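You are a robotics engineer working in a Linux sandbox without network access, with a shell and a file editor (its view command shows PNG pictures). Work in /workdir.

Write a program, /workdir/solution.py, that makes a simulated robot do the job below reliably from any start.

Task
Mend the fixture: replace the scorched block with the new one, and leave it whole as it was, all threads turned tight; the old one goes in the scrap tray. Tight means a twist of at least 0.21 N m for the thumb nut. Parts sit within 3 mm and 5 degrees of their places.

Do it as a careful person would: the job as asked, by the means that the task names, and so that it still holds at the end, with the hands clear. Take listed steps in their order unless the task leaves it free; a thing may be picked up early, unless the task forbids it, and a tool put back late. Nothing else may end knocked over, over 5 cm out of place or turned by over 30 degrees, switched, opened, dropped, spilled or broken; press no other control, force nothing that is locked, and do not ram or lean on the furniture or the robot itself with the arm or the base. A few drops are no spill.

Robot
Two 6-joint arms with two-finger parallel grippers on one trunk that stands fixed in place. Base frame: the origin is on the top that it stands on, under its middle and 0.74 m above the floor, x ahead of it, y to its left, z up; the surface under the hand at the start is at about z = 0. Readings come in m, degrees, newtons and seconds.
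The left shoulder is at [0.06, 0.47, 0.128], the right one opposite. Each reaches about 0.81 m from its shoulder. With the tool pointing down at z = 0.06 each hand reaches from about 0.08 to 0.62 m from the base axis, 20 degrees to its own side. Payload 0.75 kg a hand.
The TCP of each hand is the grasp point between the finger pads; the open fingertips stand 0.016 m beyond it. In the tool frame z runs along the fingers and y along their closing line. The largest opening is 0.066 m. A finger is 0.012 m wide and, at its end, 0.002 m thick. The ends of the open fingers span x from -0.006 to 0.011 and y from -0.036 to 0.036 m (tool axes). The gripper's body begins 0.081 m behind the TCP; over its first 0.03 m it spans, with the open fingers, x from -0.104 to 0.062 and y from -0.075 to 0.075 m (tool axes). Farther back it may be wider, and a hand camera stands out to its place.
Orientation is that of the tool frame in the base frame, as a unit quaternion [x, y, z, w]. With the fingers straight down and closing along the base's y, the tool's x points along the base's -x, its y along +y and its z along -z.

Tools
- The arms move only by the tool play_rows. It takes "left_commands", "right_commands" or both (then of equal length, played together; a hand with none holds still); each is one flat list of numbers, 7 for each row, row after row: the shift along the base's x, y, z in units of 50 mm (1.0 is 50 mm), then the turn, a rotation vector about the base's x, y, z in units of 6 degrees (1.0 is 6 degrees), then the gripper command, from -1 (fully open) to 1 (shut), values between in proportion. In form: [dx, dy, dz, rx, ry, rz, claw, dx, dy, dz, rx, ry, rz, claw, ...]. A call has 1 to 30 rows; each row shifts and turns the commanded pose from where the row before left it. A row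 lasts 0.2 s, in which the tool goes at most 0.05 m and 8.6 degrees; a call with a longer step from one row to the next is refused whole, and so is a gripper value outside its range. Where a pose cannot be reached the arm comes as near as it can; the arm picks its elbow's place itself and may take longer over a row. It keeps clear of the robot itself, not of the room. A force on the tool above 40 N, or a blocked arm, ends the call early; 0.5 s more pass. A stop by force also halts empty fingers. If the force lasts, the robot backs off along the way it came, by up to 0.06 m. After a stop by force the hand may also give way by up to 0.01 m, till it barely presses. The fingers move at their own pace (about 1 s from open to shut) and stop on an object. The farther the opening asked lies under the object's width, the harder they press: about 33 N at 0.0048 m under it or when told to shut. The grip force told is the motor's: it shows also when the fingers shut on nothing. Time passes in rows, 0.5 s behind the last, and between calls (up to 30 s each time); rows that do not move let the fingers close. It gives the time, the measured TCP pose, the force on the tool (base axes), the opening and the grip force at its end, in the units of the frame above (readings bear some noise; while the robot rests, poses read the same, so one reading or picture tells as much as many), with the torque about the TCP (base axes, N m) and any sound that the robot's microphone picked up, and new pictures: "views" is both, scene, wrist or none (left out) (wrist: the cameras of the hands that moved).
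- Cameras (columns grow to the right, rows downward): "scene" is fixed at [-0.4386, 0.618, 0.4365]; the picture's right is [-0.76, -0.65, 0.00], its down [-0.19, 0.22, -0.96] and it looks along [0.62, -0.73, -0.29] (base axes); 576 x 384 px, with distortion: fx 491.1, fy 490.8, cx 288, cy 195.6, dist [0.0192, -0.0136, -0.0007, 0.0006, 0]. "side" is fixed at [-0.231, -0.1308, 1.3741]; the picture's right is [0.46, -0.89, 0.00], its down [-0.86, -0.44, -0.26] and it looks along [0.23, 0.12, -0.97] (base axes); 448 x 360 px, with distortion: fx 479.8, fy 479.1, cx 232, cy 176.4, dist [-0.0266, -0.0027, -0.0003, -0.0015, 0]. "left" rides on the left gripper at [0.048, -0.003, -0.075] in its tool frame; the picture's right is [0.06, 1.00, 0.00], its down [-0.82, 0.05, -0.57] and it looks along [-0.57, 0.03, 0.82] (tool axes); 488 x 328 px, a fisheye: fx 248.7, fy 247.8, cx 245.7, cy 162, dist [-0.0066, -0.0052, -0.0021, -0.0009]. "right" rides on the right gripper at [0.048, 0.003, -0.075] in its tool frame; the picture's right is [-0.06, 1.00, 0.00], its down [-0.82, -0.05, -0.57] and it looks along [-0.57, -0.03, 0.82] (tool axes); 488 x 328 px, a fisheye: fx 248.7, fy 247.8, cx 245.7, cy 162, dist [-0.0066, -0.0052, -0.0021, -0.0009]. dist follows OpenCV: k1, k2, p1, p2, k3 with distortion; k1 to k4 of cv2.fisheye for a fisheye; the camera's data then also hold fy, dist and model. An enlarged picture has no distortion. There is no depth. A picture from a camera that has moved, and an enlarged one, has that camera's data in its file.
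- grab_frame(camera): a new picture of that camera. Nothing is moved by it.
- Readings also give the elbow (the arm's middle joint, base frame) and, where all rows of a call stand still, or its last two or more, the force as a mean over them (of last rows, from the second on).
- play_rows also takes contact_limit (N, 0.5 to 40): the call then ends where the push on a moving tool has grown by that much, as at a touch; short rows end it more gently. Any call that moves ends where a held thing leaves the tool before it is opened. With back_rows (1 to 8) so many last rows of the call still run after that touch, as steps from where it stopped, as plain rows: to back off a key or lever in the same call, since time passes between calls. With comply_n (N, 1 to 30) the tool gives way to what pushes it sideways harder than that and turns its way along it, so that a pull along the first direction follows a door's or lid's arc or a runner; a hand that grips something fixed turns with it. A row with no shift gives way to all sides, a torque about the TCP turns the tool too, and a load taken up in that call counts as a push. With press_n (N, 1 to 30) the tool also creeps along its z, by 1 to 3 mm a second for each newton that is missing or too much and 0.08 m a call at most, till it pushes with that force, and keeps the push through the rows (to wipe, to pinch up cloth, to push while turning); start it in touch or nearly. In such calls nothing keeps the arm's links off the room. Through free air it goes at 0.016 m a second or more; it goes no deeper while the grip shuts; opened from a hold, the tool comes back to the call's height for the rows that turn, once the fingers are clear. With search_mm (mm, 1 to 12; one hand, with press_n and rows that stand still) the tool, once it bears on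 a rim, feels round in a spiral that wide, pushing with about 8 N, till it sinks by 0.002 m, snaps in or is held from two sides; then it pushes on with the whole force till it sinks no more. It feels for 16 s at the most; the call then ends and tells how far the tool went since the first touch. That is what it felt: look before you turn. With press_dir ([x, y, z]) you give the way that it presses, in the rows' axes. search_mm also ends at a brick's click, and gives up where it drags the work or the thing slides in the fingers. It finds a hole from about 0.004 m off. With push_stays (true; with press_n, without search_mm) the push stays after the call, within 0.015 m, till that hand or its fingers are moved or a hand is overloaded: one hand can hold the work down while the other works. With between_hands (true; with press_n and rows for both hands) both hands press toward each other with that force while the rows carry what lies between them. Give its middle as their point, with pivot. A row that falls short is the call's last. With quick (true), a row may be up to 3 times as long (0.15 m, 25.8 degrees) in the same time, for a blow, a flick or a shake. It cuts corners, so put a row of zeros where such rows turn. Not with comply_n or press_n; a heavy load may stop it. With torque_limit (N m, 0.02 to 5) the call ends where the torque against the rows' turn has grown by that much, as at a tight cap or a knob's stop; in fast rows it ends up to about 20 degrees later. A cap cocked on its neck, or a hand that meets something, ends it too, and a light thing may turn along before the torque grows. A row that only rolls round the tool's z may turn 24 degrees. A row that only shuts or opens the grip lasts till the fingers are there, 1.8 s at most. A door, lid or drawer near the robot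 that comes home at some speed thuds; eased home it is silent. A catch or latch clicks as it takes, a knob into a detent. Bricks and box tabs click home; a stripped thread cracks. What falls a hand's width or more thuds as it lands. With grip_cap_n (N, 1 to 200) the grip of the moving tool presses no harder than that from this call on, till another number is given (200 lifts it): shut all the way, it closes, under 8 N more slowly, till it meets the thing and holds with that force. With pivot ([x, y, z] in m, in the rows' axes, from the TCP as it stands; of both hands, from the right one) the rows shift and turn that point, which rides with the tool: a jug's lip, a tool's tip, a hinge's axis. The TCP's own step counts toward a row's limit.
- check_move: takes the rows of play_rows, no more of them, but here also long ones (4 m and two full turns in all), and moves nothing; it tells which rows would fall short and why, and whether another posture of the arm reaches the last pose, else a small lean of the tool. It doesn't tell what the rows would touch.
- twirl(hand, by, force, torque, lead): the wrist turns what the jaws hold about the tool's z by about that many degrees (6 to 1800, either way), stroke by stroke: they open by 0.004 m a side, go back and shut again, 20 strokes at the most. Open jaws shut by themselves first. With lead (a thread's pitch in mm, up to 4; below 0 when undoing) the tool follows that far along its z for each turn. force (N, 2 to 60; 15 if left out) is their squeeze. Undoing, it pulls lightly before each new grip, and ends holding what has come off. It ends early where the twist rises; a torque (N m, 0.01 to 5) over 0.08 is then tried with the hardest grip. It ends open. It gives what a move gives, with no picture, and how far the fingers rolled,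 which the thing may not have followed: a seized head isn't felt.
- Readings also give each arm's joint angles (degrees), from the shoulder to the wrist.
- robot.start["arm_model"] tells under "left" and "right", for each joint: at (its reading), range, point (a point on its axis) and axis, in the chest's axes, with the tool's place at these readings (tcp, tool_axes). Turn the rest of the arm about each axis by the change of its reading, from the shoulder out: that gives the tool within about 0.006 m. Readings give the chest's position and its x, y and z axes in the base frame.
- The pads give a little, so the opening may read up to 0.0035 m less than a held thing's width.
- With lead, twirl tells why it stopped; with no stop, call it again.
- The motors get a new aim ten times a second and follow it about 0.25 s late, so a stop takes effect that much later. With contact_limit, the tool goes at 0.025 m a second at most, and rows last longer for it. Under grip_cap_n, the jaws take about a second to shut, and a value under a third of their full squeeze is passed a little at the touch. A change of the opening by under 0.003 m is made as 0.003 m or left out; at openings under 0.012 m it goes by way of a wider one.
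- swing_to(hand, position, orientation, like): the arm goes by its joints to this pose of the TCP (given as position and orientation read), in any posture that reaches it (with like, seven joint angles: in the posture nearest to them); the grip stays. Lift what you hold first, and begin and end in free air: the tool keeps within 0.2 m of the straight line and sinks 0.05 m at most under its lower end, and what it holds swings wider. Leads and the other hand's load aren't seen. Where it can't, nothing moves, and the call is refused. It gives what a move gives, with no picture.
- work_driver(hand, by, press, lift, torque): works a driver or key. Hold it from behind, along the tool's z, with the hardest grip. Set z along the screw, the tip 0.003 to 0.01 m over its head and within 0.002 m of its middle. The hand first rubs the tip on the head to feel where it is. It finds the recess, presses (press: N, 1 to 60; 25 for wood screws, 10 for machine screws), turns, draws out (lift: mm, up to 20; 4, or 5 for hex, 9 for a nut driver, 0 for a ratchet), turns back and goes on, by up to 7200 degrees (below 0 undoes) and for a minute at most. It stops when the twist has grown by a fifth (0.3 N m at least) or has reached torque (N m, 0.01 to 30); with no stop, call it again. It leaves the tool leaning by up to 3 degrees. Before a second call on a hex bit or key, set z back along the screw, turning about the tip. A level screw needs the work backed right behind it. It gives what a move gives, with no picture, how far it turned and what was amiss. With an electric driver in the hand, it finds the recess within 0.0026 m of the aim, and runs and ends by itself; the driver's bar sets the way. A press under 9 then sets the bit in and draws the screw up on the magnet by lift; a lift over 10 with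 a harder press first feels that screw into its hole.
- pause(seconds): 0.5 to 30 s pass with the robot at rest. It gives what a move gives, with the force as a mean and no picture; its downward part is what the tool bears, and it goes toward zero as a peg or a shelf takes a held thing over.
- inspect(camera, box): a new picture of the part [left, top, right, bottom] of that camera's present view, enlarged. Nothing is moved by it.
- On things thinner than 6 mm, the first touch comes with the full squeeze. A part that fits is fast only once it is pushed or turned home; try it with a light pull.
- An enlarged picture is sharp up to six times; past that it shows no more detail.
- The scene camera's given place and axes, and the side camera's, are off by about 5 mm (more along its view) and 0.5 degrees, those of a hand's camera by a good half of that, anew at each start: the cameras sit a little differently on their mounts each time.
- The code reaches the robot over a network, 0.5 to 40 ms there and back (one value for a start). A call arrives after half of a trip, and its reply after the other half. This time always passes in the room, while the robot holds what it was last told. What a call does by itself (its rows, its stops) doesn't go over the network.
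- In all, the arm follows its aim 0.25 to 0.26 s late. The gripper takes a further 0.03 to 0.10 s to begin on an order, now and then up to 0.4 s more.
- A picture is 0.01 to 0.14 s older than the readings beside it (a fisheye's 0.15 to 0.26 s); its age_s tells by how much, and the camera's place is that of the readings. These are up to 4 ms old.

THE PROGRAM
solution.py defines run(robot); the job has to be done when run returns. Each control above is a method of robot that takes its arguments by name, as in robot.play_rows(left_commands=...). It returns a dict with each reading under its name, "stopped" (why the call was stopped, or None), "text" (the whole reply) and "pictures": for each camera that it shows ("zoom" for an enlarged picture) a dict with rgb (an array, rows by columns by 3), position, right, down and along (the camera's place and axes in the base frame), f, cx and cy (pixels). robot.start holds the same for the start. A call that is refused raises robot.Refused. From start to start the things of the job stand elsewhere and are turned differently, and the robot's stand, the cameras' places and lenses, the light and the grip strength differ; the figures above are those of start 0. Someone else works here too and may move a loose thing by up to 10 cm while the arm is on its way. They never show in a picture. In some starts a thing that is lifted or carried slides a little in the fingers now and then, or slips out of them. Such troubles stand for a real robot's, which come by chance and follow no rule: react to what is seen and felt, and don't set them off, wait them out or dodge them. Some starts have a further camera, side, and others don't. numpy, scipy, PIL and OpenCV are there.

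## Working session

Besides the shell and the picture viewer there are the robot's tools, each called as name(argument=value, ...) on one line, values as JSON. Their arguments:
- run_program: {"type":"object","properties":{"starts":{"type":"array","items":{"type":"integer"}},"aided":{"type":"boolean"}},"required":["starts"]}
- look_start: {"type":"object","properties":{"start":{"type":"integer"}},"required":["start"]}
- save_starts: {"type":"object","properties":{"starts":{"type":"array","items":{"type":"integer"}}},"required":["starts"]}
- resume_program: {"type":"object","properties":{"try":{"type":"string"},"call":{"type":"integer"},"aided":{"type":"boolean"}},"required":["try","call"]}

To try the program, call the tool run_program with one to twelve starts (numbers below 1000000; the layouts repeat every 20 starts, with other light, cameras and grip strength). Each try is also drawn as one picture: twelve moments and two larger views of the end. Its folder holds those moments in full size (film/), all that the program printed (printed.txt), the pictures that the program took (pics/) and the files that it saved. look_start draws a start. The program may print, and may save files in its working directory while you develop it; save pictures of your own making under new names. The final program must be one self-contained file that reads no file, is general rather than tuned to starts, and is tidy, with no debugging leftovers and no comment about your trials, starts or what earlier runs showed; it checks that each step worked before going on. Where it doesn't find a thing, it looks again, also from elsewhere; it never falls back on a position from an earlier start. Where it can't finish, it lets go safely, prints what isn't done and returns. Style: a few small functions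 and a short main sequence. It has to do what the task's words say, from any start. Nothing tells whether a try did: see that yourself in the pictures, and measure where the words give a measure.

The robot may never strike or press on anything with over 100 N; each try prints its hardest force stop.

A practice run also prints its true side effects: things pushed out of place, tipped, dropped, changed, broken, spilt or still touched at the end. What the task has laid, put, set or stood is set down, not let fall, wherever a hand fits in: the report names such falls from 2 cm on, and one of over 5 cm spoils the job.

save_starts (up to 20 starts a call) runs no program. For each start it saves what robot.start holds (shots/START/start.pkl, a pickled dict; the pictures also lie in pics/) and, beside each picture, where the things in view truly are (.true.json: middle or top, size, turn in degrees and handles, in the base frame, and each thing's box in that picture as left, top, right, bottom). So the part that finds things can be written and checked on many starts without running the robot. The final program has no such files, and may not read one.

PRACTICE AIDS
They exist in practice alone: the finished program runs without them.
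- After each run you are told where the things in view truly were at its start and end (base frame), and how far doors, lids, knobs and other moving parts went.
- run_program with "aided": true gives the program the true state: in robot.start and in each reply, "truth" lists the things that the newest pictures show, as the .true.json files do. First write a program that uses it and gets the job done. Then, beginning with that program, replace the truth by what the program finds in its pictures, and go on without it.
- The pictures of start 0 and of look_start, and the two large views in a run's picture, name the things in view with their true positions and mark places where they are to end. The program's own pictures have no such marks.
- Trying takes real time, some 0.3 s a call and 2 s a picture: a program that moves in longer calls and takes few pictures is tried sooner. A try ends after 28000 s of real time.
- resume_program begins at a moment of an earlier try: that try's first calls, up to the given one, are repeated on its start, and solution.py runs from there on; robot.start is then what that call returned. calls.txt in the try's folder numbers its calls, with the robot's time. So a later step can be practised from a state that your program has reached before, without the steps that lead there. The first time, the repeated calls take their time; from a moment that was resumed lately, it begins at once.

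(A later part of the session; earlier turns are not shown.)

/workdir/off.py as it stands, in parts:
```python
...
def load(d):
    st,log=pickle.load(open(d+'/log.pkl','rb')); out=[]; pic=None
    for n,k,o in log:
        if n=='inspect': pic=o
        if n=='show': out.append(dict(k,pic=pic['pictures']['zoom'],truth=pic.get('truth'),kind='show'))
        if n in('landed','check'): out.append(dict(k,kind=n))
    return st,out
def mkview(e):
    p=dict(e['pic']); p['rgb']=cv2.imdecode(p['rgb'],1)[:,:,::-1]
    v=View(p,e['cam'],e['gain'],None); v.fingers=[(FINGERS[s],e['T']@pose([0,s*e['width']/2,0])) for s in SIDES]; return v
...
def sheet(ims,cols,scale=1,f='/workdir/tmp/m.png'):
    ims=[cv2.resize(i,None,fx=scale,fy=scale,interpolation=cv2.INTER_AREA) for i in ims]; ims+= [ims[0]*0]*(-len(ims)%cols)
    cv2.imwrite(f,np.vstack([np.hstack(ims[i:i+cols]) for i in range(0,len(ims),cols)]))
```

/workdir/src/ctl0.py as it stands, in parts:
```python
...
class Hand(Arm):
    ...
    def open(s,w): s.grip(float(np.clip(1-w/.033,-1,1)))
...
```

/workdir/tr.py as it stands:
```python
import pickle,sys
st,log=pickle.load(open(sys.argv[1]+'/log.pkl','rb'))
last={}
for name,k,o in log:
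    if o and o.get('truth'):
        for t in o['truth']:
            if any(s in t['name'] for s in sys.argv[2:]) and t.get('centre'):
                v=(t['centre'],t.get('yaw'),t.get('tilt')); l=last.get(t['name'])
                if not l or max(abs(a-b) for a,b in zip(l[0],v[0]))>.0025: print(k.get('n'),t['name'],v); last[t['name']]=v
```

run_program(starts=[412,413,414,415,416,417,418,419,420,424,426,429], aided=true)

```text
start 412: the program ran to its end; ended at 1156 s after 1027 calls; force stops 0; side effects: none; picture: runs/018_start412/film.png
truly, at the start (base frame, m): new block middle [0.254, 0.193, 0.016], turned 21.0 degrees; nest plate middle [0.22, 0.01, 0.073], turned -90.0 degrees; pressure bridge middle [0.22, 0.01, 0.099], turned -90.0 degrees; spacer sleeve middle [0.22, 0.078, 0.09], turned -90.0 degrees; thrust collar middle [0.22, 0.078, 0.121], turned -90.0 degrees; spacer sleeve middle [0.22, -0.058, 0.09], turned -90.0 degrees; thrust collar middle [0.22, -0.058, 0.121], turned -90.0 degrees; thumb nut middle [0.22, 0.078, 0.134], turned -90.0 degrees; thumb nut middle [0.22, -0.058, 0.134], turned -90.0 degrees; scorched block middle [0.22, 0.01, 0.06], turned -90.0 degrees; scrap bin top [0.294, -0.209, 0.004], turned -106.0 degrees; scrap tray middle [0.294, -0.209, 0.023], turned -106.0 degrees; leaflet middle [0.535, 0.118, 0.133], turned -91.0 degrees
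truly, at the end (base frame, m): new block middle [0.22, 0.01, 0.06], turned 90.0 degrees; nest plate middle [0.221, 0.01, 0.073], turned -90.0 degrees; pressure bridge middle [0.22, 0.01, 0.099], turned -90.0 degrees; spacer sleeve middle [0.22, 0.078, 0.09], turned -104.0 degrees; thrust collar middle [0.22, 0.078, 0.121], turned -90.0 degrees; spacer sleeve middle [0.22, -0.058, 0.09], turned -91.0 degrees; thrust collar middle [0.22, -0.057, 0.121], turned -90.0 degrees; thumb nut middle [0.22, 0.078, 0.134], turned -1.0 degrees; thumb nut middle [0.22, -0.058, 0.134], turned 30.0 degrees; scorched block middle [0.295, -0.206, 0.02], turned -16.0 degrees; scrap bin top [0.294, -0.209, 0.004], turned -106.0 degrees; scrap tray middle [0.294, -0.209, 0.023], turned -106.0 degrees
real 2053 s

start 413: the program ran to its end; ended at 1265 s after 1137 calls; force stops 1, the hardest at 42 N; side effects: none; picture: runs/018_start413/film.png
truly, at the start (base frame, m): new block middle [0.338, 0.191, 0.016], turned -124.0 degrees; nest plate middle [0.27, 0.01, 0.073], turned -90.0 degrees; pressure bridge middle [0.27, 0.01, 0.099], turned -90.0 degrees; spacer sleeve middle [0.27, 0.078, 0.09], turned -90.0 degrees; thrust collar middle [0.27, 0.078, 0.121], turned -90.0 degrees; spacer sleeve middle [0.27, -0.058, 0.09], turned -90.0 degrees; thrust collar middle [0.27, -0.058, 0.121], turned -90.0 degrees; thumb nut middle [0.27, 0.078, 0.134], turned -90.0 degrees; thumb nut middle [0.27, -0.058, 0.134], turned -90.0 degrees; scorched block middle [0.27, 0.01, 0.06], turned -90.0 degrees; scrap bin top [0.224, -0.273, 0.004], turned -82.0 degrees; scrap tray middle [0.224, -0.273, 0.023], turned -82.0 degrees; leaflet middle [0.556, -0.057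, 0.133], turned -83.0 degrees
truly, at the end (base frame, m): new block middle [0.27, 0.01, 0.06], turned -90.0 degrees; nest plate middle [0.271, 0.009, 0.073], turned -90.0 degrees; pressure bridge middle [0.27, 0.01, 0.099], turned -90.0 degrees; spacer sleeve middle [0.27, 0.078, 0.09], turned -90.0 degrees; thrust collar middle [0.27, 0.077, 0.121], turned -91.0 degrees; spacer sleeve middle [0.27, -0.058, 0.09], turned -90.0 degrees; thrust collar middle [0.27, -0.058, 0.121], turned -90.0 degrees; thumb nut middle [0.27, 0.078, 0.134], turned 0.0 degrees; thumb nut middle [0.27, -0.058, 0.134], turned 79.0 degrees; scorched block middle [0.221, -0.272, 0.02], turned -172.0 degrees; scrap bin top [0.224, -0.273, 0.004], turned -82.0 degrees; scrap tray middle [0.224, -0.273, 0.023], turned -82.0 degrees
Mishap: the new block is not where it was
Mishap: the fingers have missed the new block
real 2290 s

start 414: the program ran to its end; ended at 1284 s after 1147 calls; force stops 0; side effects: none; picture: runs/018_start414/film.png
truly, at the start (base frame, m): new block middle [0.305, 0.245, 0.016], turned -135.0 degrees; nest plate middle [0.22, -0.04, 0.073], turned -90.0 degrees; pressure bridge middle [0.22, -0.04, 0.099], turned -90.0 degrees; spacer sleeve middle [0.22, 0.028, 0.09], turned -90.0 degrees; thrust collar middle [0.22, 0.028, 0.121], turned -90.0 degrees; spacer sleeve middle [0.22, -0.108, 0.09], turned -90.0 degrees; thrust collar middle [0.22, -0.108, 0.121], turned -90.0 degrees; thumb nut middle [0.22, 0.028, 0.134], turned -90.0 degrees; thumb nut middle [0.22, -0.108, 0.134], turned -90.0 degrees; scorched block middle [0.22, -0.04, 0.06], turned -90.0 degrees; scrap bin top [0.249, -0.276, 0.004], turned -61.0 degrees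; leaflet middle [0.509, -0.113, 0.133], turned -86.0 degrees; scrap tray middle [0.249, -0.276, 0.023], turned -61.0 degrees
truly, at the end (base frame, m): new block middle [0.22, -0.04, 0.06], turned -90.0 degrees; nest plate middle [0.221, -0.039, 0.073], turned -90.0 degrees; pressure bridge middle [0.22, -0.04, 0.099], turned -90.0 degrees; spacer sleeve middle [0.221, 0.028, 0.09], turned -90.0 degrees; thrust collar middle [0.221, 0.028, 0.121], turned -90.0 degrees; spacer sleeve middle [0.22, -0.108, 0.09], turned -90.0 degrees; thrust collar middle [0.22, -0.108, 0.121], turned -51.0 degrees; thumb nut middle [0.22, 0.028, 0.134], turned -7.0 degrees; thumb nut middle [0.22, -0.108, 0.134], turned -3.0 degrees; scorched block middle [0.249, -0.275, 0.02], turned -151.0 degrees; scrap bin top [0.249, -0.276, 0.004], turned -61.0 degrees; scrap tray middle [0.249, -0.276, 0.023], turned -61.0 degrees
Mishap: the collar is not where it was
real 2403 s

start 415: the program ran to its end; ended at 1236 s after 1082 calls; force stops 0; side effects: none; picture: runs/018_start415/film.png
truly, at the start (base frame, m): new block middle [0.34, 0.11, 0.016], turned -55.0 degrees; nest plate middle [0.27, -0.04, 0.073], turned -90.0 degrees; pressure bridge middle [0.27, -0.04, 0.099], turned -90.0 degrees; spacer sleeve middle [0.27, 0.028, 0.09], turned -90.0 degrees; thrust collar middle [0.27, 0.028, 0.121], turned -90.0 degrees; spacer sleeve middle [0.27, -0.108, 0.09], turned -90.0 degrees; thrust collar middle [0.27, -0.108, 0.121], turned -90.0 degrees; thumb nut middle [0.27, 0.028, 0.134], turned -90.0 degrees; thumb nut middle [0.27, -0.108, 0.134], turned -90.0 degrees; scorched block middle [0.27, -0.04, 0.06], turned -90.0 degrees; scrap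 bin top [0.242, -0.33, 0.004], turned -72.0 degrees; scrap tray middle [0.242, -0.33, 0.023], turned -72.0 degrees; leaflet middle [0.562, 0.0, 0.133], turned -76.0 degrees
truly, at the end (base frame, m): new block middle [0.27, -0.04, 0.06], turned -90.0 degrees; nest plate middle [0.27, -0.039, 0.073], turned -90.0 degrees; pressure bridge middle [0.27, -0.039, 0.099], turned -90.0 degrees; spacer sleeve middle [0.271, 0.028, 0.09], turned -90.0 degrees; thrust collar middle [0.27, 0.027, 0.121], turned -90.0 degrees; spacer sleeve middle [0.27, -0.108, 0.09], turned -104.0 degrees; thrust collar middle [0.27, -0.108, 0.121], turned -76.0 degrees; thumb nut middle [0.27, 0.028, 0.134], turned -26.0 degrees; thumb nut middle [0.27, -0.108, 0.134], turned 23.0 degrees; scorched block middle [0.242, -0.329, 0.02], turned -162.0 degrees; scrap bin top [0.242, -0.33, 0.004], turned -72.0 degrees; scrap tray middle [0.242, -0.33, 0.023], turned -72.0 degrees
real 2266 s

start 416: the program ran to its end; ended at 1246 s after 1096 calls; force stops 0; side effects: none; picture: runs/018_start416/film.png
truly, at the start (base frame, m): new block middle [0.274, 0.351, 0.016], turned -73.0 degrees; nest plate middle [0.17, 0.01, 0.073], turned -90.0 degrees; pressure bridge middle [0.17, 0.01, 0.099], turned -90.0 degrees; spacer sleeve middle [0.17, 0.078, 0.09], turned -90.0 degrees; thrust collar middle [0.17, 0.078, 0.121], turned -90.0 degrees; spacer sleeve middle [0.17, -0.058, 0.09], turned -90.0 degrees; thrust collar middle [0.17, -0.058, 0.121], turned -90.0 degrees; thumb nut middle [0.17, 0.078, 0.134], turned -90.0 degrees; thumb nut middle [0.17, -0.058, 0.134], turned -90.0 degrees; scorched block middle [0.17, 0.01, 0.06], turned -90.0 degrees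; scrap bin top [0.173, -0.23, 0.004], turned -106.0 degrees; leaflet middle [0.464, 0.034, 0.133], turned -85.0 degrees; scrap tray middle [0.173, -0.23, 0.023], turned -106.0 degrees
truly, at the end (base frame, m): new block middle [0.17, 0.01, 0.06], turned -90.0 degrees; nest plate middle [0.171, 0.01, 0.073], turned -90.0 degrees; pressure bridge middle [0.17, 0.01, 0.099], turned -90.0 degrees; spacer sleeve middle [0.171, 0.078, 0.09], turned -90.0 degrees; thrust collar middle [0.171, 0.078, 0.121], turned -90.0 degrees; spacer sleeve middle [0.17, -0.058, 0.09], turned -80.0 degrees; thrust collar middle [0.171, -0.058, 0.121], turned -90.0 degrees; thumb nut middle [0.17, 0.078, 0.134], turned -4.0 degrees; thumb nut middle [0.17, -0.058, 0.134], turned 6.0 degrees; scorched block middle [0.174, -0.229, 0.02], turned -16.0 degrees; scrap bin top [0.173, -0.23, 0.004], turned -106.0 degrees; scrap tray middle [0.173, -0.23, 0.023], turned -106.0 degrees
Mishap: stopped in row 9 (left hand): the held thing left the tool; the commanded pose is now the measured one
Mishap: stopped in row 10 (right hand): the held thing left the tool; the commanded pose is now the measured one
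real 2249 s

start 417: the program ran to its end; ended at 1226 s after 1083 calls; force stops 0; side effects: none; picture: runs/018_start417/film.png
truly, at the start (base frame, m): new block middle [0.253, 0.187, 0.016], turned 107.0 degrees; nest plate middle [0.17, 0.01, 0.073], turned -90.0 degrees; pressure bridge middle [0.17, 0.01, 0.099], turned -90.0 degrees; spacer sleeve middle [0.17, 0.078, 0.09], turned -90.0 degrees; thrust collar middle [0.17, 0.078, 0.121], turned -90.0 degrees; spacer sleeve middle [0.17, -0.058, 0.09], turned -90.0 degrees; thrust collar middle [0.17, -0.058, 0.121], turned -90.0 degrees; thumb nut middle [0.17, 0.078, 0.134], turned -90.0 degrees; thumb nut middle [0.17, -0.058, 0.134], turned -90.0 degrees; scorched block middle [0.17, 0.01, 0.06], turned -90.0 degrees; scrap bin top [0.228, -0.293, 0.004], turned -79.0 degrees; leaflet middle [0.476, -0.084, 0.133], turned -92.0 degrees; scrap tray middle [0.228, -0.293, 0.023], turned -79.0 degrees
truly, at the end (base frame, m): new block middle [0.17, 0.01, 0.06], turned 90.0 degrees; nest plate middle [0.17, 0.01, 0.073], turned -90.0 degrees; pressure bridge middle [0.17, 0.01, 0.099], turned -90.0 degrees; spacer sleeve middle [0.171, 0.078, 0.09], turned -90.0 degrees; thrust collar middle [0.17, 0.078, 0.121], turned -78.0 degrees; spacer sleeve middle [0.17, -0.058, 0.09], turned -90.0 degrees; thrust collar middle [0.17, -0.058, 0.121], turned -90.0 degrees; thumb nut middle [0.17, 0.078, 0.134], turned 58.0 degrees; thumb nut middle [0.17, -0.058, 0.134], turned 19.0 degrees; scorched block middle [0.229, -0.293, 0.02], turned -169.0 degrees; scrap bin top [0.228, -0.293, 0.004], turned -79.0 degrees; scrap tray middle [0.228, -0.293, 0.023], turned -79.0 degrees
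Mishap: stopped in row 3 (left hand): the held thing left the tool; the commanded pose is now the measured one
real 2202 s

start 418: the program ran to its end; ended at 1209 s after 1090 calls; force stops 0; side effects: none; picture: runs/018_start418/film.png
truly, at the start (base frame, m): new block middle [0.27, 0.237, 0.016], turned -142.0 degrees; nest plate middle [0.27, 0.01, 0.073], turned -90.0 degrees; pressure bridge middle [0.27, 0.01, 0.099], turned -90.0 degrees; thrust collar middle [0.27, 0.078, 0.121], turned -90.0 degrees; spacer sleeve middle [0.27, -0.058, 0.09], turned -90.0 degrees; thrust collar middle [0.27, -0.058, 0.121], turned -90.0 degrees; thumb nut middle [0.27, 0.078, 0.134], turned -90.0 degrees; thumb nut middle [0.27, -0.058, 0.134], turned -90.0 degrees; scorched block middle [0.27, 0.01, 0.06], turned -90.0 degrees; scrap bin top [0.235, -0.333, 0.004], turned -73.0 degrees; leaflet middle [0.546, -0.004, 0.133], turned -91.0 degrees; scrap tray middle [0.235, -0.333, 0.023], turned -73.0 degrees
truly, at the end (base frame, m): new block middle [0.27, 0.01, 0.06], turned -90.0 degrees; nest plate middle [0.271, 0.01, 0.073], turned -90.0 degrees; pressure bridge middle [0.27, 0.009, 0.099], turned -90.0 degrees; thrust collar middle [0.271, 0.078, 0.121], turned -90.0 degrees; spacer sleeve middle [0.27, -0.058, 0.09], turned -90.0 degrees; thrust collar middle [0.271, -0.058, 0.121], turned -91.0 degrees; thumb nut middle [0.27, 0.078, 0.134], turned -40.0 degrees; thumb nut middle [0.27, -0.058, 0.134], turned 34.0 degrees; scorched block middle [0.236, -0.336, 0.02], turned -163.0 degrees; scrap bin top [0.235, -0.333, 0.004], turned -73.0 degrees; scrap tray middle [0.235, -0.333, 0.023], turned -73.0 degrees
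real 2241 s

start 419: the program ran to its end; ended at 1173 s after 1027 calls; force stops 0; side effects: none; picture: runs/018_start419/film.png
truly, at the start (base frame, m): new block middle [0.276, 0.316, 0.016], turned -58.0 degrees; nest plate middle [0.22, 0.06, 0.073], turned -90.0 degrees; pressure bridge middle [0.22, 0.06, 0.099], turned -90.0 degrees; spacer sleeve middle [0.22, 0.128, 0.09], turned -90.0 degrees; thrust collar middle [0.22, 0.128, 0.121], turned -90.0 degrees; spacer sleeve middle [0.22, -0.008, 0.09], turned -90.0 degrees; thrust collar middle [0.22, -0.008, 0.121], turned -90.0 degrees; thumb nut middle [0.22, 0.128, 0.134], turned -90.0 degrees; thumb nut middle [0.22, -0.008, 0.134], turned -90.0 degrees; scorched block middle [0.22, 0.06, 0.06], turned -90.0 degrees; scrap bin top [0.187, -0.234, 0.004], turned -126.0 degrees; leaflet middle [0.496, 0.09, 0.133], turned -84.0 degrees; scrap tray middle [0.187, -0.234, 0.023], turned -126.0 degrees
truly, at the end (base frame, m): new block middle [0.22, 0.06, 0.06], turned -90.0 degrees; nest plate middle [0.221, 0.059, 0.073], turned -90.0 degrees; pressure bridge middle [0.22, 0.059, 0.099], turned -90.0 degrees; spacer sleeve middle [0.22, 0.128, 0.09], turned -90.0 degrees; thrust collar middle [0.221, 0.128, 0.121], turned -90.0 degrees; spacer sleeve middle [0.22, -0.008, 0.09], turned -90.0 degrees; thrust collar middle [0.22, -0.007, 0.121], turned -91.0 degrees; thumb nut middle [0.22, 0.128, 0.134], turned 9.0 degrees; thumb nut middle [0.22, -0.008, 0.134], turned 28.0 degrees; scorched block middle [0.188, -0.232, 0.02], turned -36.0 degrees; scrap bin top [0.187, -0.234, 0.004], turned -126.0 degrees; scrap tray middle [0.187, -0.234, 0.023], turned -126.0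 degrees
real 2168 s

start 420: the program ran to its end; ended at 1181 s after 1060 calls; force stops 0; side effects: none; picture: runs/018_start420/film.png
truly, at the start (base frame, m): new block middle [0.185, 0.297, 0.016], turned 119.0 degrees; nest plate middle [0.17, 0.01, 0.073], turned -90.0 degrees; pressure bridge middle [0.17, 0.01, 0.099], turned -90.0 degrees; spacer sleeve middle [0.17, 0.078, 0.09], turned -90.0 degrees; thrust collar middle [0.17, 0.078, 0.121], turned -90.0 degrees; spacer sleeve middle [0.17, -0.058, 0.09], turned -90.0 degrees; thrust collar middle [0.17, -0.058, 0.121], turned -90.0 degrees; thumb nut middle [0.17, 0.078, 0.134], turned -90.0 degrees; thumb nut middle [0.17, -0.058, 0.134], turned -90.0 degrees; scorched block middle [0.17, 0.01, 0.06], turned -90.0 degrees; scrap bin top [0.103, -0.264, 0.004], turned -92.0 degrees; leaflet middle [0.473, -0.043, 0.133], turned -90.0 degrees; scrap tray middle [0.103, -0.264, 0.023], turned -92.0 degrees
truly, at the end (base frame, m): new block middle [0.17, 0.01, 0.06], turned 90.0 degrees; nest plate middle [0.17, 0.01, 0.073], turned -90.0 degrees; pressure bridge middle [0.17, 0.01, 0.099], turned -90.0 degrees; spacer sleeve middle [0.17, 0.078, 0.09], turned -90.0 degrees; thrust collar middle [0.171, 0.078, 0.121], turned -90.0 degrees; spacer sleeve middle [0.17, -0.058, 0.09], turned -88.0 degrees; thrust collar middle [0.171, -0.058, 0.121], turned -63.0 degrees; thumb nut middle [0.17, 0.078, 0.134], turned 2.0 degrees; thumb nut middle [0.17, -0.058, 0.134], turned 20.0 degrees; scorched block middle [0.103, -0.261, 0.02], turned -2.0 degrees; scrap bin top [0.104, -0.264, 0.004], turned -92.0 degrees; scrap tray middle [0.104, -0.264, 0.023], turned -92.0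 degrees
Mishap: the collar is not where it was
real 2131 s

start 424: the program ran to its end; ended at 1208 s after 1080 calls; force stops 0; side effects: none; picture: runs/018_start424/film.png
truly, at the start (base frame, m): new block middle [0.162, 0.212, 0.016], turned 123.0 degrees; nest plate middle [0.17, 0.01, 0.073], turned -90.0 degrees; pressure bridge middle [0.17, 0.01, 0.099], turned -90.0 degrees; spacer sleeve middle [0.17, 0.078, 0.09], turned -90.0 degrees; thrust collar middle [0.17, 0.078, 0.121], turned -90.0 degrees; spacer sleeve middle [0.17, -0.058, 0.09], turned -90.0 degrees; thrust collar middle [0.17, -0.058, 0.121], turned -90.0 degrees; thumb nut middle [0.17, 0.078, 0.134], turned -90.0 degrees; thumb nut middle [0.17, -0.058, 0.134], turned -90.0 degrees; scorched block middle [0.17, 0.01, 0.06], turned -90.0 degrees; scrap bin top [0.228, -0.249, 0.004], turned -71.0 degrees; leaflet middle [0.459, 0.034, 0.133], turned -92.0 degrees; scrap tray middle [0.228, -0.249, 0.023], turned -71.0 degrees
truly, at the end (base frame, m): new block middle [0.17, 0.01, 0.06], turned 90.0 degrees; nest plate middle [0.17, 0.009, 0.073], turned -90.0 degrees; pressure bridge middle [0.171, 0.01, 0.099], turned -90.0 degrees; spacer sleeve middle [0.171, 0.078, 0.09], turned -90.0 degrees; thrust collar middle [0.171, 0.078, 0.121], turned -90.0 degrees; spacer sleeve middle [0.17, -0.058, 0.09], turned -90.0 degrees; thrust collar middle [0.17, -0.058, 0.121], turned -91.0 degrees; thumb nut middle [0.17, 0.078, 0.134], turned -63.0 degrees; thumb nut middle [0.17, -0.058, 0.134], turned 3.0 degrees; scorched block middle [0.229, -0.248, 0.02], turned -161.0 degrees; scrap bin top [0.228, -0.249, 0.004], turned -71.0 degrees; scrap tray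 middle [0.228, -0.249, 0.023], turned -71.0 degrees
Mishap: the plate is not where it was
real 2149 s

start 426: the program ran to its end; ended at 1196 s after 1045 calls; force stops 0; side effects: none; picture: runs/018_start426/film.png
truly, at the start (base frame, m): new block middle [0.127, 0.26, 0.016], turned 149.0 degrees; nest plate middle [0.22, 0.06, 0.073], turned -90.0 degrees; pressure bridge middle [0.22, 0.06, 0.099], turned -90.0 degrees; spacer sleeve middle [0.22, 0.128, 0.09], turned -90.0 degrees; thrust collar middle [0.22, 0.128, 0.121], turned -90.0 degrees; spacer sleeve middle [0.22, -0.008, 0.09], turned -90.0 degrees; thrust collar middle [0.22, -0.008, 0.121], turned -90.0 degrees; thumb nut middle [0.22, 0.128, 0.134], turned -90.0 degrees; thumb nut middle [0.22, -0.008, 0.134], turned -90.0 degrees; scorched block middle [0.22, 0.06, 0.06], turned -90.0 degrees; scrap bin top [0.316, -0.248, 0.004], turned -92.0 degrees; leaflet middle [0.495, 0.108, 0.133], turned -72.0 degrees; scrap tray middle [0.316, -0.248, 0.023], turned -92.0 degrees
truly, at the end (base frame, m): new block middle [0.22, 0.06, 0.06], turned 90.0 degrees; nest plate middle [0.22, 0.06, 0.073], turned -90.0 degrees; pressure bridge middle [0.22, 0.06, 0.099], turned -90.0 degrees; spacer sleeve middle [0.221, 0.128, 0.09], turned -90.0 degrees; thrust collar middle [0.221, 0.128, 0.121], turned -91.0 degrees; spacer sleeve middle [0.22, -0.008, 0.09], turned -90.0 degrees; thrust collar middle [0.221, -0.008, 0.121], turned -91.0 degrees; thumb nut middle [0.22, 0.128, 0.134], turned -113.0 degrees; thumb nut middle [0.22, -0.008, 0.134], turned 13.0 degrees; scorched block middle [0.315, -0.242, 0.02], turned -1.0 degrees; scrap bin top [0.316, -0.247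, 0.004], turned -92.0 degrees; scrap tray middle [0.316, -0.247, 0.023], turned -92.0 degrees
real 2117 s

start 429: the program ran to its end; ended at 1245 s after 1119 calls; force stops 0; side effects: none; picture: runs/018_start429/film.png
truly, at the start (base frame, m): new block middle [0.276, 0.12, 0.016], turned -103.0 degrees; nest plate middle [0.22, -0.09, 0.073], turned -90.0 degrees; pressure bridge middle [0.22, -0.09, 0.099], turned -90.0 degrees; spacer sleeve middle [0.22, -0.022, 0.09], turned -90.0 degrees; thrust collar middle [0.22, -0.022, 0.121], turned -90.0 degrees; spacer sleeve middle [0.22, -0.158, 0.09], turned -90.0 degrees; thrust collar middle [0.22, -0.158, 0.121], turned -90.0 degrees; thumb nut middle [0.22, -0.022, 0.134], turned -90.0 degrees; thumb nut middle [0.22, -0.158, 0.134], turned -90.0 degrees; scorched block middle [0.22, -0.09, 0.06], turned -90.0 degrees; scrap bin top [0.298, -0.377, 0.004], turned -120.0 degrees; scrap tray middle [0.298, -0.377, 0.023], turned -120.0 degrees
truly, at the end (base frame, m): new block middle [0.22, -0.09, 0.06], turned -90.0 degrees; nest plate middle [0.22, -0.089, 0.073], turned -90.0 degrees; pressure bridge middle [0.221, -0.09, 0.099], turned -90.0 degrees; spacer sleeve middle [0.22, -0.022, 0.09], turned -89.0 degrees; thrust collar middle [0.22, -0.023, 0.121], turned -90.0 degrees; spacer sleeve middle [0.22, -0.158, 0.09], turned -90.0 degrees; thrust collar middle [0.22, -0.157, 0.121], turned -90.0 degrees; thumb nut middle [0.22, -0.022, 0.134], turned 39.0 degrees; thumb nut middle [0.22, -0.158, 0.134], turned 39.0 degrees; scorched block middle [0.301, -0.375, 0.02], turned -30.0 degrees; scrap bin top [0.298, -0.377, 0.004], turned -120.0 degrees; scrap tray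 middle [0.298, -0.377, 0.023], turned -120.0 degrees
Mishap: stopped in row 6 (left hand): the held thing left the tool; the commanded pose is now the measured one
real 2213 s
```

```bash
cd /workdir; cp -r p p018; awk '/===== put_on left right new/{p=1} /LOWERED new/{p=0} p' runs/018_start413/out.txt | grep -v -e 'TEXT stops' -e ' spot' | cut -c1-150 | head -50; python3 tr.py runs/018_start413 new; grep -h TIGHT runs/018*/out.txt | awk '{printf $4" "}'
```

```text
 436   526 ===== put_on left right new block
 437   529    glide [  0.    0.  107.8] miss [-1.5 -0.3 -0.1] z 174.4 F [0.4, 0.1, -3.6]
 439   532    glide [-67.  -71.9 125.6] miss [0.2 0.3 0.2] z 300.2 F [-0.9, 0.7, -2.6]
 440   532  chosen left 0.206 [337.5 190.2  26. ] lean 0 heading 55 refused 0
 442   535    glide [ 168.4 -160.4 -125.5] miss [ 0.9 -0.7 -0.6] z 173.4 F [-2.8, 2.5, 0.0]
 444   537    glide [ -1.    0.9 -67.5] miss [ 0.9 -1.1 -0.5] z 105.5 F [-0.1, -0.4, 2.0]
 446   538  measure new block 0.95 moved [ 7.5 -2.3  0.6] [ 0.  -0.6  1.7] at [345.  187.9   0.6]
 447   539    glide [  6.6  -1.3 -53.6] miss [ 0.2 -1.4  2. ] z 53.6 F [0.8, -1.3, 2.4]
 449   540  measure new block 0.04 moved [-0.3  1.3 -0.2] [ 0.  -0.   0.3] at [344.7 189.2   0.5]
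 449   540 MISHAP the new block is not where it was
 449   540 ===== mishap left new block
 450   540     truth new block [0.393, 0.193, 0.016] -129.0 0 [0.0, 0.031]
 451   543    glide [  0.    0.  120.7] miss [ 0.8 -0.6 -0.4] z 173.6 F [0.4, -0.6, -3.2]
 453   544  chosen left 0.000 [344.9 202.9 190.9] lean 0 heading 90 refused 0
 455   546    glide [-0.9 16.9 16.8] miss [ 0.3  0.1 -0. ] z 190.9 F [2.2, -2.4, -0.2]
 457   547  identify new block match 0.59 gain 220 [402.5 173.5   9.9] tilt 1 from [344.9 187.9  10.9]
 458   547  chosen left -0.448 [402.1 173.6  25. ] lean 1 heading 142 refused 1
 460   553    glide [ 56.6 -30.1 -16.4] miss [ 0.3 -0.2 -1.3] z 173.3 F [-3.7, 4.1, -1.6]
 462   555    glide [ -0.2   0.2 -68.5] miss [ 0.6 -0.5  0.1] z 105.1 F [0.4, -1.3, 2.6]
 464   556  measure new block 0.59 moved [ 0.6 -0.3 -2.3] [0.2 0.3 0. ] at [403.3 173.2  -3.3]
 465   557    glide [  0.2   0.  -57.1] miss [ 0.3 -0.7 -0.2] z 47.5 F [0.8, -0.8, 4.1]
 467   558  measure new block 0.63 moved [0.1 0.5 2.1] [0.2 0.2 0.1] at [403.5 173.6  -1.2]
 468   560    glide [  0.4   1.  -22.6] miss [ 5.6 -4.9 22.3] z 47.1 F [-5.2, 3.8, 35.6]
 469   561    glide [ -5.6   4.9 -22.3] miss [ 6.1 -5.1 22.3] z 47.1 F [-5.9, 2.6, 36.6]
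 470   562    glide [ -6.1   5.1 -22.3] miss [ 6.3 -5.3 22.7] z 47.5 F [-6.3, 3.6, 35.3]
 471   564    glide [ -6.3   5.3 -22.7] miss [ 6.5 -5.5 22.7] z 47.5 F [-4.4, 3.2, 36.2]
 472   565    glide [ -6.5   5.5 -22.7] miss [ 6.3 -5.3 22.7] z 47.5 F [-5.3, 3.2, 31.0]
 473   567 STOPPED stopped in row 1 (left hand): the force on the tool passed its limit at 42 N (the readings are from after the stop); the commanded 
 473   567 MISHAP the fingers have missed the new block
 473   567 ===== mishap left new block
 474   567     truth new block [0.402, 0.189, 0.016] -129.0 0 [0.0, 0.031]
 477   570    glide [  0.    0.  126.1] miss [ 2.7  2.9 -0.5] z 174.3 F [0.4, -0.3, -3.8]
 479   572  chosen left 0.000 [403.3 188.6 189.7] lean 0 heading 90 refused 0
 481   575    glide [-15.4  10.7  13.3] miss [ 2.8  4.4 -0. ] z 189.7 F [1.1, -1.0, -2.2]
 483   576  identify new block match 0.97 gain 599 [419.4 200.   12. ] tilt 0 from [403.3 173.6   9.7]
 484   576  chosen left 0.157 [419.2 200.   27.1] lean 0 heading 54 refused 0
 486   582    glide [ 12.4   7.  -15.6] miss [ 2.7  4.1 -2.5] z 171.9 F [-1.5, 0.8, 0.8]
 488   584    glide [ -2.6  -4.1 -64.7] miss [ 3.   1.8 -0.9] z 106.2 F [1.5, -1.0, 2.1]
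 490   585  measure new block 0.96 moved [-0.3  0.2 -0.3] [-0.1  0.3  0. ] at [419.3 200.3   0.8]
 491   586    glide [ -3.   -1.7 -54.2] miss [1.2 1.4 1.1] z 52.9 F [0.1, -0.8, 2.8]
 493   587  measure new block 0.84 moved [-0.1  0.1 -0.8] [-0.1  0.3  0.1] at [419.2 200.4   0.1]
 494   589    glide [ -0.8  -1.3 -26.5] miss [ 1.1  1.2 -0.3] z 25.8 F [0.2, -0.2, 1.5]
 495   590    glide [-1.1 -1.2  0.3] miss [ 1.1  0.2 -0.5] z 25.6 F [3.3, -3.4, -0.1]
 496   591    glide [-1.1 -0.2  0.5] miss [ 1.   0.2 -0.4] z 25.7 F [3.8, -3.0, -1.7]
 498   594    glide [  0.    0.  158.7] miss [-0.8  1.9 -0.2] z 184.4 F [0.1, -0.8, -3.7]
 500   596  measure new block 0.88 moved [-1.2 -1.8 -1.1] [-0.8  1.9 -0.4] at [418.1 200.7 157.8]
 500   596    grasp [-2.2 -0.  27. ] [1.7 1.1] 0.0452
 502   598    glide [-189.  -182.9    0.3] miss [-2.8  3.  -1.4] z 183.7 F [-0.9, 5.7, -2.9]
 504   599  measure new block 0.88 moved [-0.  0.  0.] [0.1 0.1 0. ] at [227.6  21.3 156.6]
 504   599    grasp [-2.1 -0.  27. ] [1.7 1.2] 0.0452
1 new block ([0.338, 0.191, 0.016], -124.0, 0)
447 new block ([0.393, 0.193, 0.016], -129.0, 0)
468 new block ([0.399, 0.189, 0.015], -128.0, 0)
473 new block ([0.402, 0.189, 0.016], -129.0, 0)
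475 new block ([0.412, 0.202, 0.016], -127.0, 0)
498 new block ([0.411, 0.203, 0.175], -127.0, 0)
502 new block ([0.217, 0.027, 0.173], -90.0, 2)
505 new block ([0.27, 0.014, 0.074], -90.0, 2)
508 new block ([0.269, 0.011, 0.07], -90.0, 1)
513 new block ([0.269, 0.011, 0.067], -90.0, 1)
515 new block ([0.269, 0.01, 0.064], -90.0, 1)
516 new block ([0.269, 0.01, 0.061], -90.0, 1)
0.42 0.38 0.49 0.39 0.57 0.39 0.38 0.47 0.54 0.39 0.55 0.48 0.39 0.51 0.38 0.37 0.43 0.44 0.46 0.47 0.38 0.39 0.37 0.44 
```

```bash
cd /workdir; cat > t36.py <<'E'
from off import *
ims=[]
st,es=load('runs/018_start413')
for e in es:
    if e['kind']=='show' and e['n'] in (446,457,483,490): ims.append(np.clip(mkview(e).image[:,:,::-1],0,255).astype('u1'))
for d,key in (('runs/018_start412','measure new'),('runs/018_start412','measure scorched'),('runs/018_start426','measure new'),('runs/018_start426','measure scorched')):
    n=[int(l.split()[0]) for l in open(d+'/out.txt') if key in l][0 if 'new' in key else -1]; st,es=load(d)
    ims+=[np.clip(mkview(e).image[:,:,::-1],0,255).astype('u1') for e in es if e['kind']=='show' and e['n']==n][:1]
sheet(ims,4,.75)
E
python3 t36.py
```

```text
(no output)
```

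View /workdir/tmp/m.png

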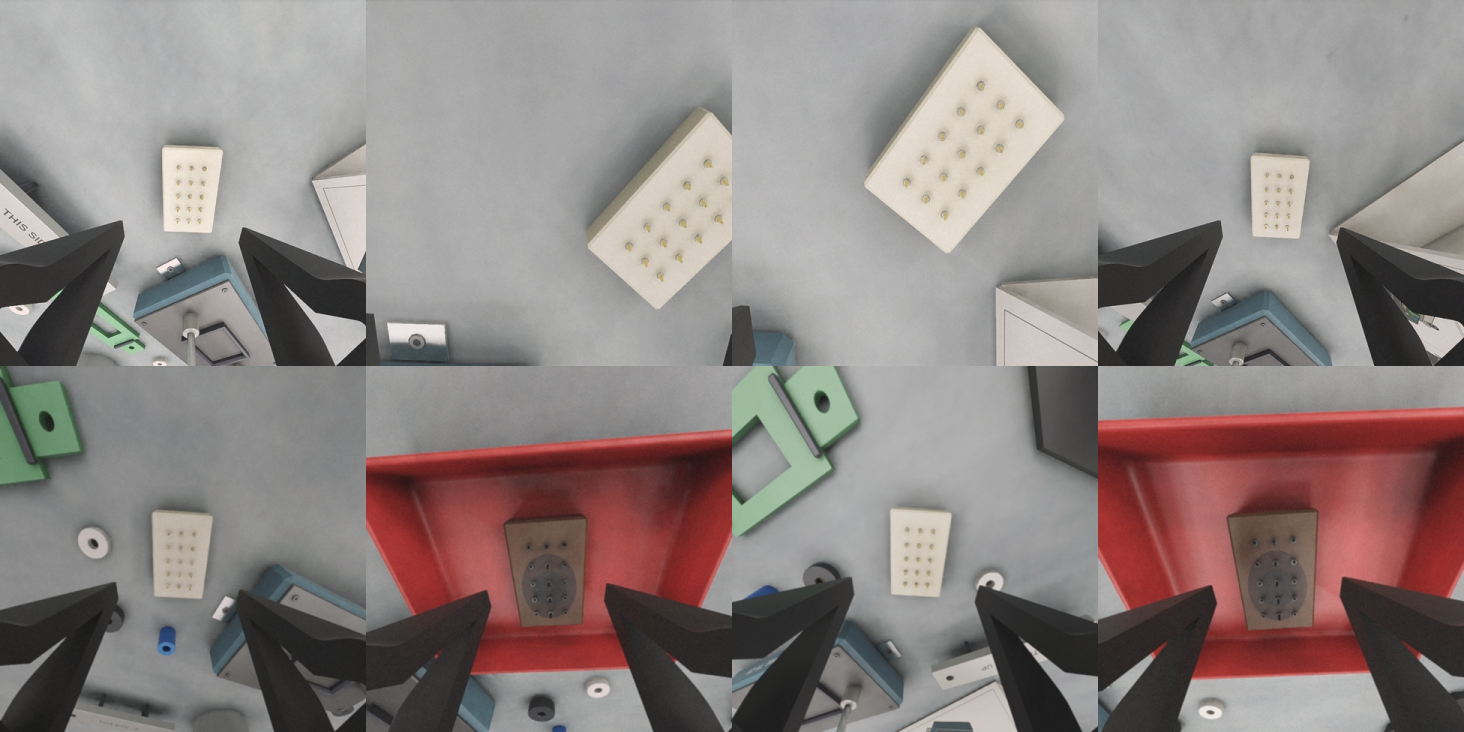

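```bash
cd /workdir; for f in runs/0{08,09,10,11,14,16,17,18}*/out.txt; do awk -v f=$f '/=====/ && !/mishap/{s=$0} /STOPPED.*held thing/{getline g; n=split(s,a," "); printf "%s %s %s %s | %s\n", substr(f,6,12), a[4], a[n-1], a[n], substr(g,14,80)}' $f 2>/dev/null; done
```

```text
009_start9/o transfer collar park |  glide [ 0.   0.  55.4] miss [ 0.7  0.2 -2.9] z 185.1 F [1.0, -2.9, 2.3]
010_start100 snug right nut | roke 2 7.2 0.0 0.02 [ 1.   0.2 45.6] stopped in row 3 (right hand): the held thi
010_start101 put_on left bridge |  glide [  0.    0.  159.8] miss [ -1.4  -0.6 -31.6] z 165.4 F [-0.4, 0.2, -3.6]
010_start103 snug right nut | roke 2 7.3 0.0 0.03 [-1.6 -1.4 43.9] stopped in row 3 (right hand): the held thi
010_start103 snug left nut | XT stops so far: 1, the hardest at 46 N
010_start105 snug left nut | roke 8 0.8 0.0 0.0 [-25.9   4.9  20.5] stopped in row 19 (left hand): the held t
010_start109 picked right plate |  glide [-180.2 -175.3    3.7] miss [110.9 107.7  -3.4] z 174.4 F [-1.0, -1.0, -0
010_start115 picked scorched block |  glide [  26.7 -275.2    6.9] miss [-6.9 65.2 -0.7] z 191.3 F [0.1, 0.5, 0.6]
011_start219 picked left nut |  glide [   1.2   -0.2 -128.4] miss [ 0.4 -0.5 14.9] z 63.8 F [-0.8, 0.2, 0.9]
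011_start219 scrap scorched block |  glide [-49.9 -13.2  94.4] miss [  7.8   2.1 -14.5] z 168.5 F [0.8, 1.6, -2.4]
014_start302 picked new block |  glide [-59.3 175.2   3.5] miss [  57.5 -170.   -10. ] z 179.6 F [-1.3, 6.1, -2.
014_start312 dropped right sleeve |  glide [ 0.   0.  91.9] miss [0.2 0.8 4.4] z 179.4 F [0.0, 1.3, -2.0]
016_start320 take_off left nut |  glide [ 0.   0.  25.4] miss [-2.5  8.4 -0. ] z 179.6 F [1.9, -6.2, 1.1]
016_start320 take_off left nut |  glide [ 0.   0.  19.2] miss [ -2.1  -0.2 -12.2] z 168.9 F [-0.4, -1.1, -2.9]
017_start407 scrap scorched block |  glide [-50.  -12.7  95.9] miss [ 28.7   6.4 -53.7] z 130.3 F [-0.5, 1.4, -2.7]
017_start408 take_off right collar |  glide [   0.    -0.1 -127.6] miss [ 0.1 -1.2  9.9] z 57.8 F [0.5, -0.8, 1.6]
017_start408 put_on right plate |  glide [ 0.   0.  91.2] miss [ -0.5   0.8 -14.9] z 160.1 F [0.5, -0.9, -2.0]
017_start409 put_on new block |  glide [  0.    0.  158.7] miss [ -0.3   0.8 -70.8] z 113.3 F [-0.2, 0.3, -2.8]
017_start409 put_on right plate |  glide [  0.   0. 159.] miss [  1.1   1.  -30.8] z 144.3 F [0.1, 0.8, -2.4]
017_start411 take_off right plate |  glide [   0.3    0.5 -129.3] miss [ 0.5  1.1 -1. ] z 50.9 F [0.3, -0.5, 2.1]
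018_start416 put_on new block |  glide [  0.    0.  159.5] miss [-0.2  0.9 -1.2] z 183.0 F [1.6, -0.1, -2.1]
018_start416 put_on right sleeve |  glide [  0.    0.  162.2] miss [ 0.4  0.9 -0.2] z 178.9 F [0.2, 1.2, -3.0]
018_start417 take_off left collar |  glide [  0.3   0.  -18.7] miss [0.  0.6 0.2] z 30.3 F [0.6, -0.7, 2.7]
018_start429 take_off right collar |  glide [   1.8   -1.1 -129.1] miss [ 0.6 -0.5 32.8] z 81.4 F [0.9, 0.3, 2.2]
```

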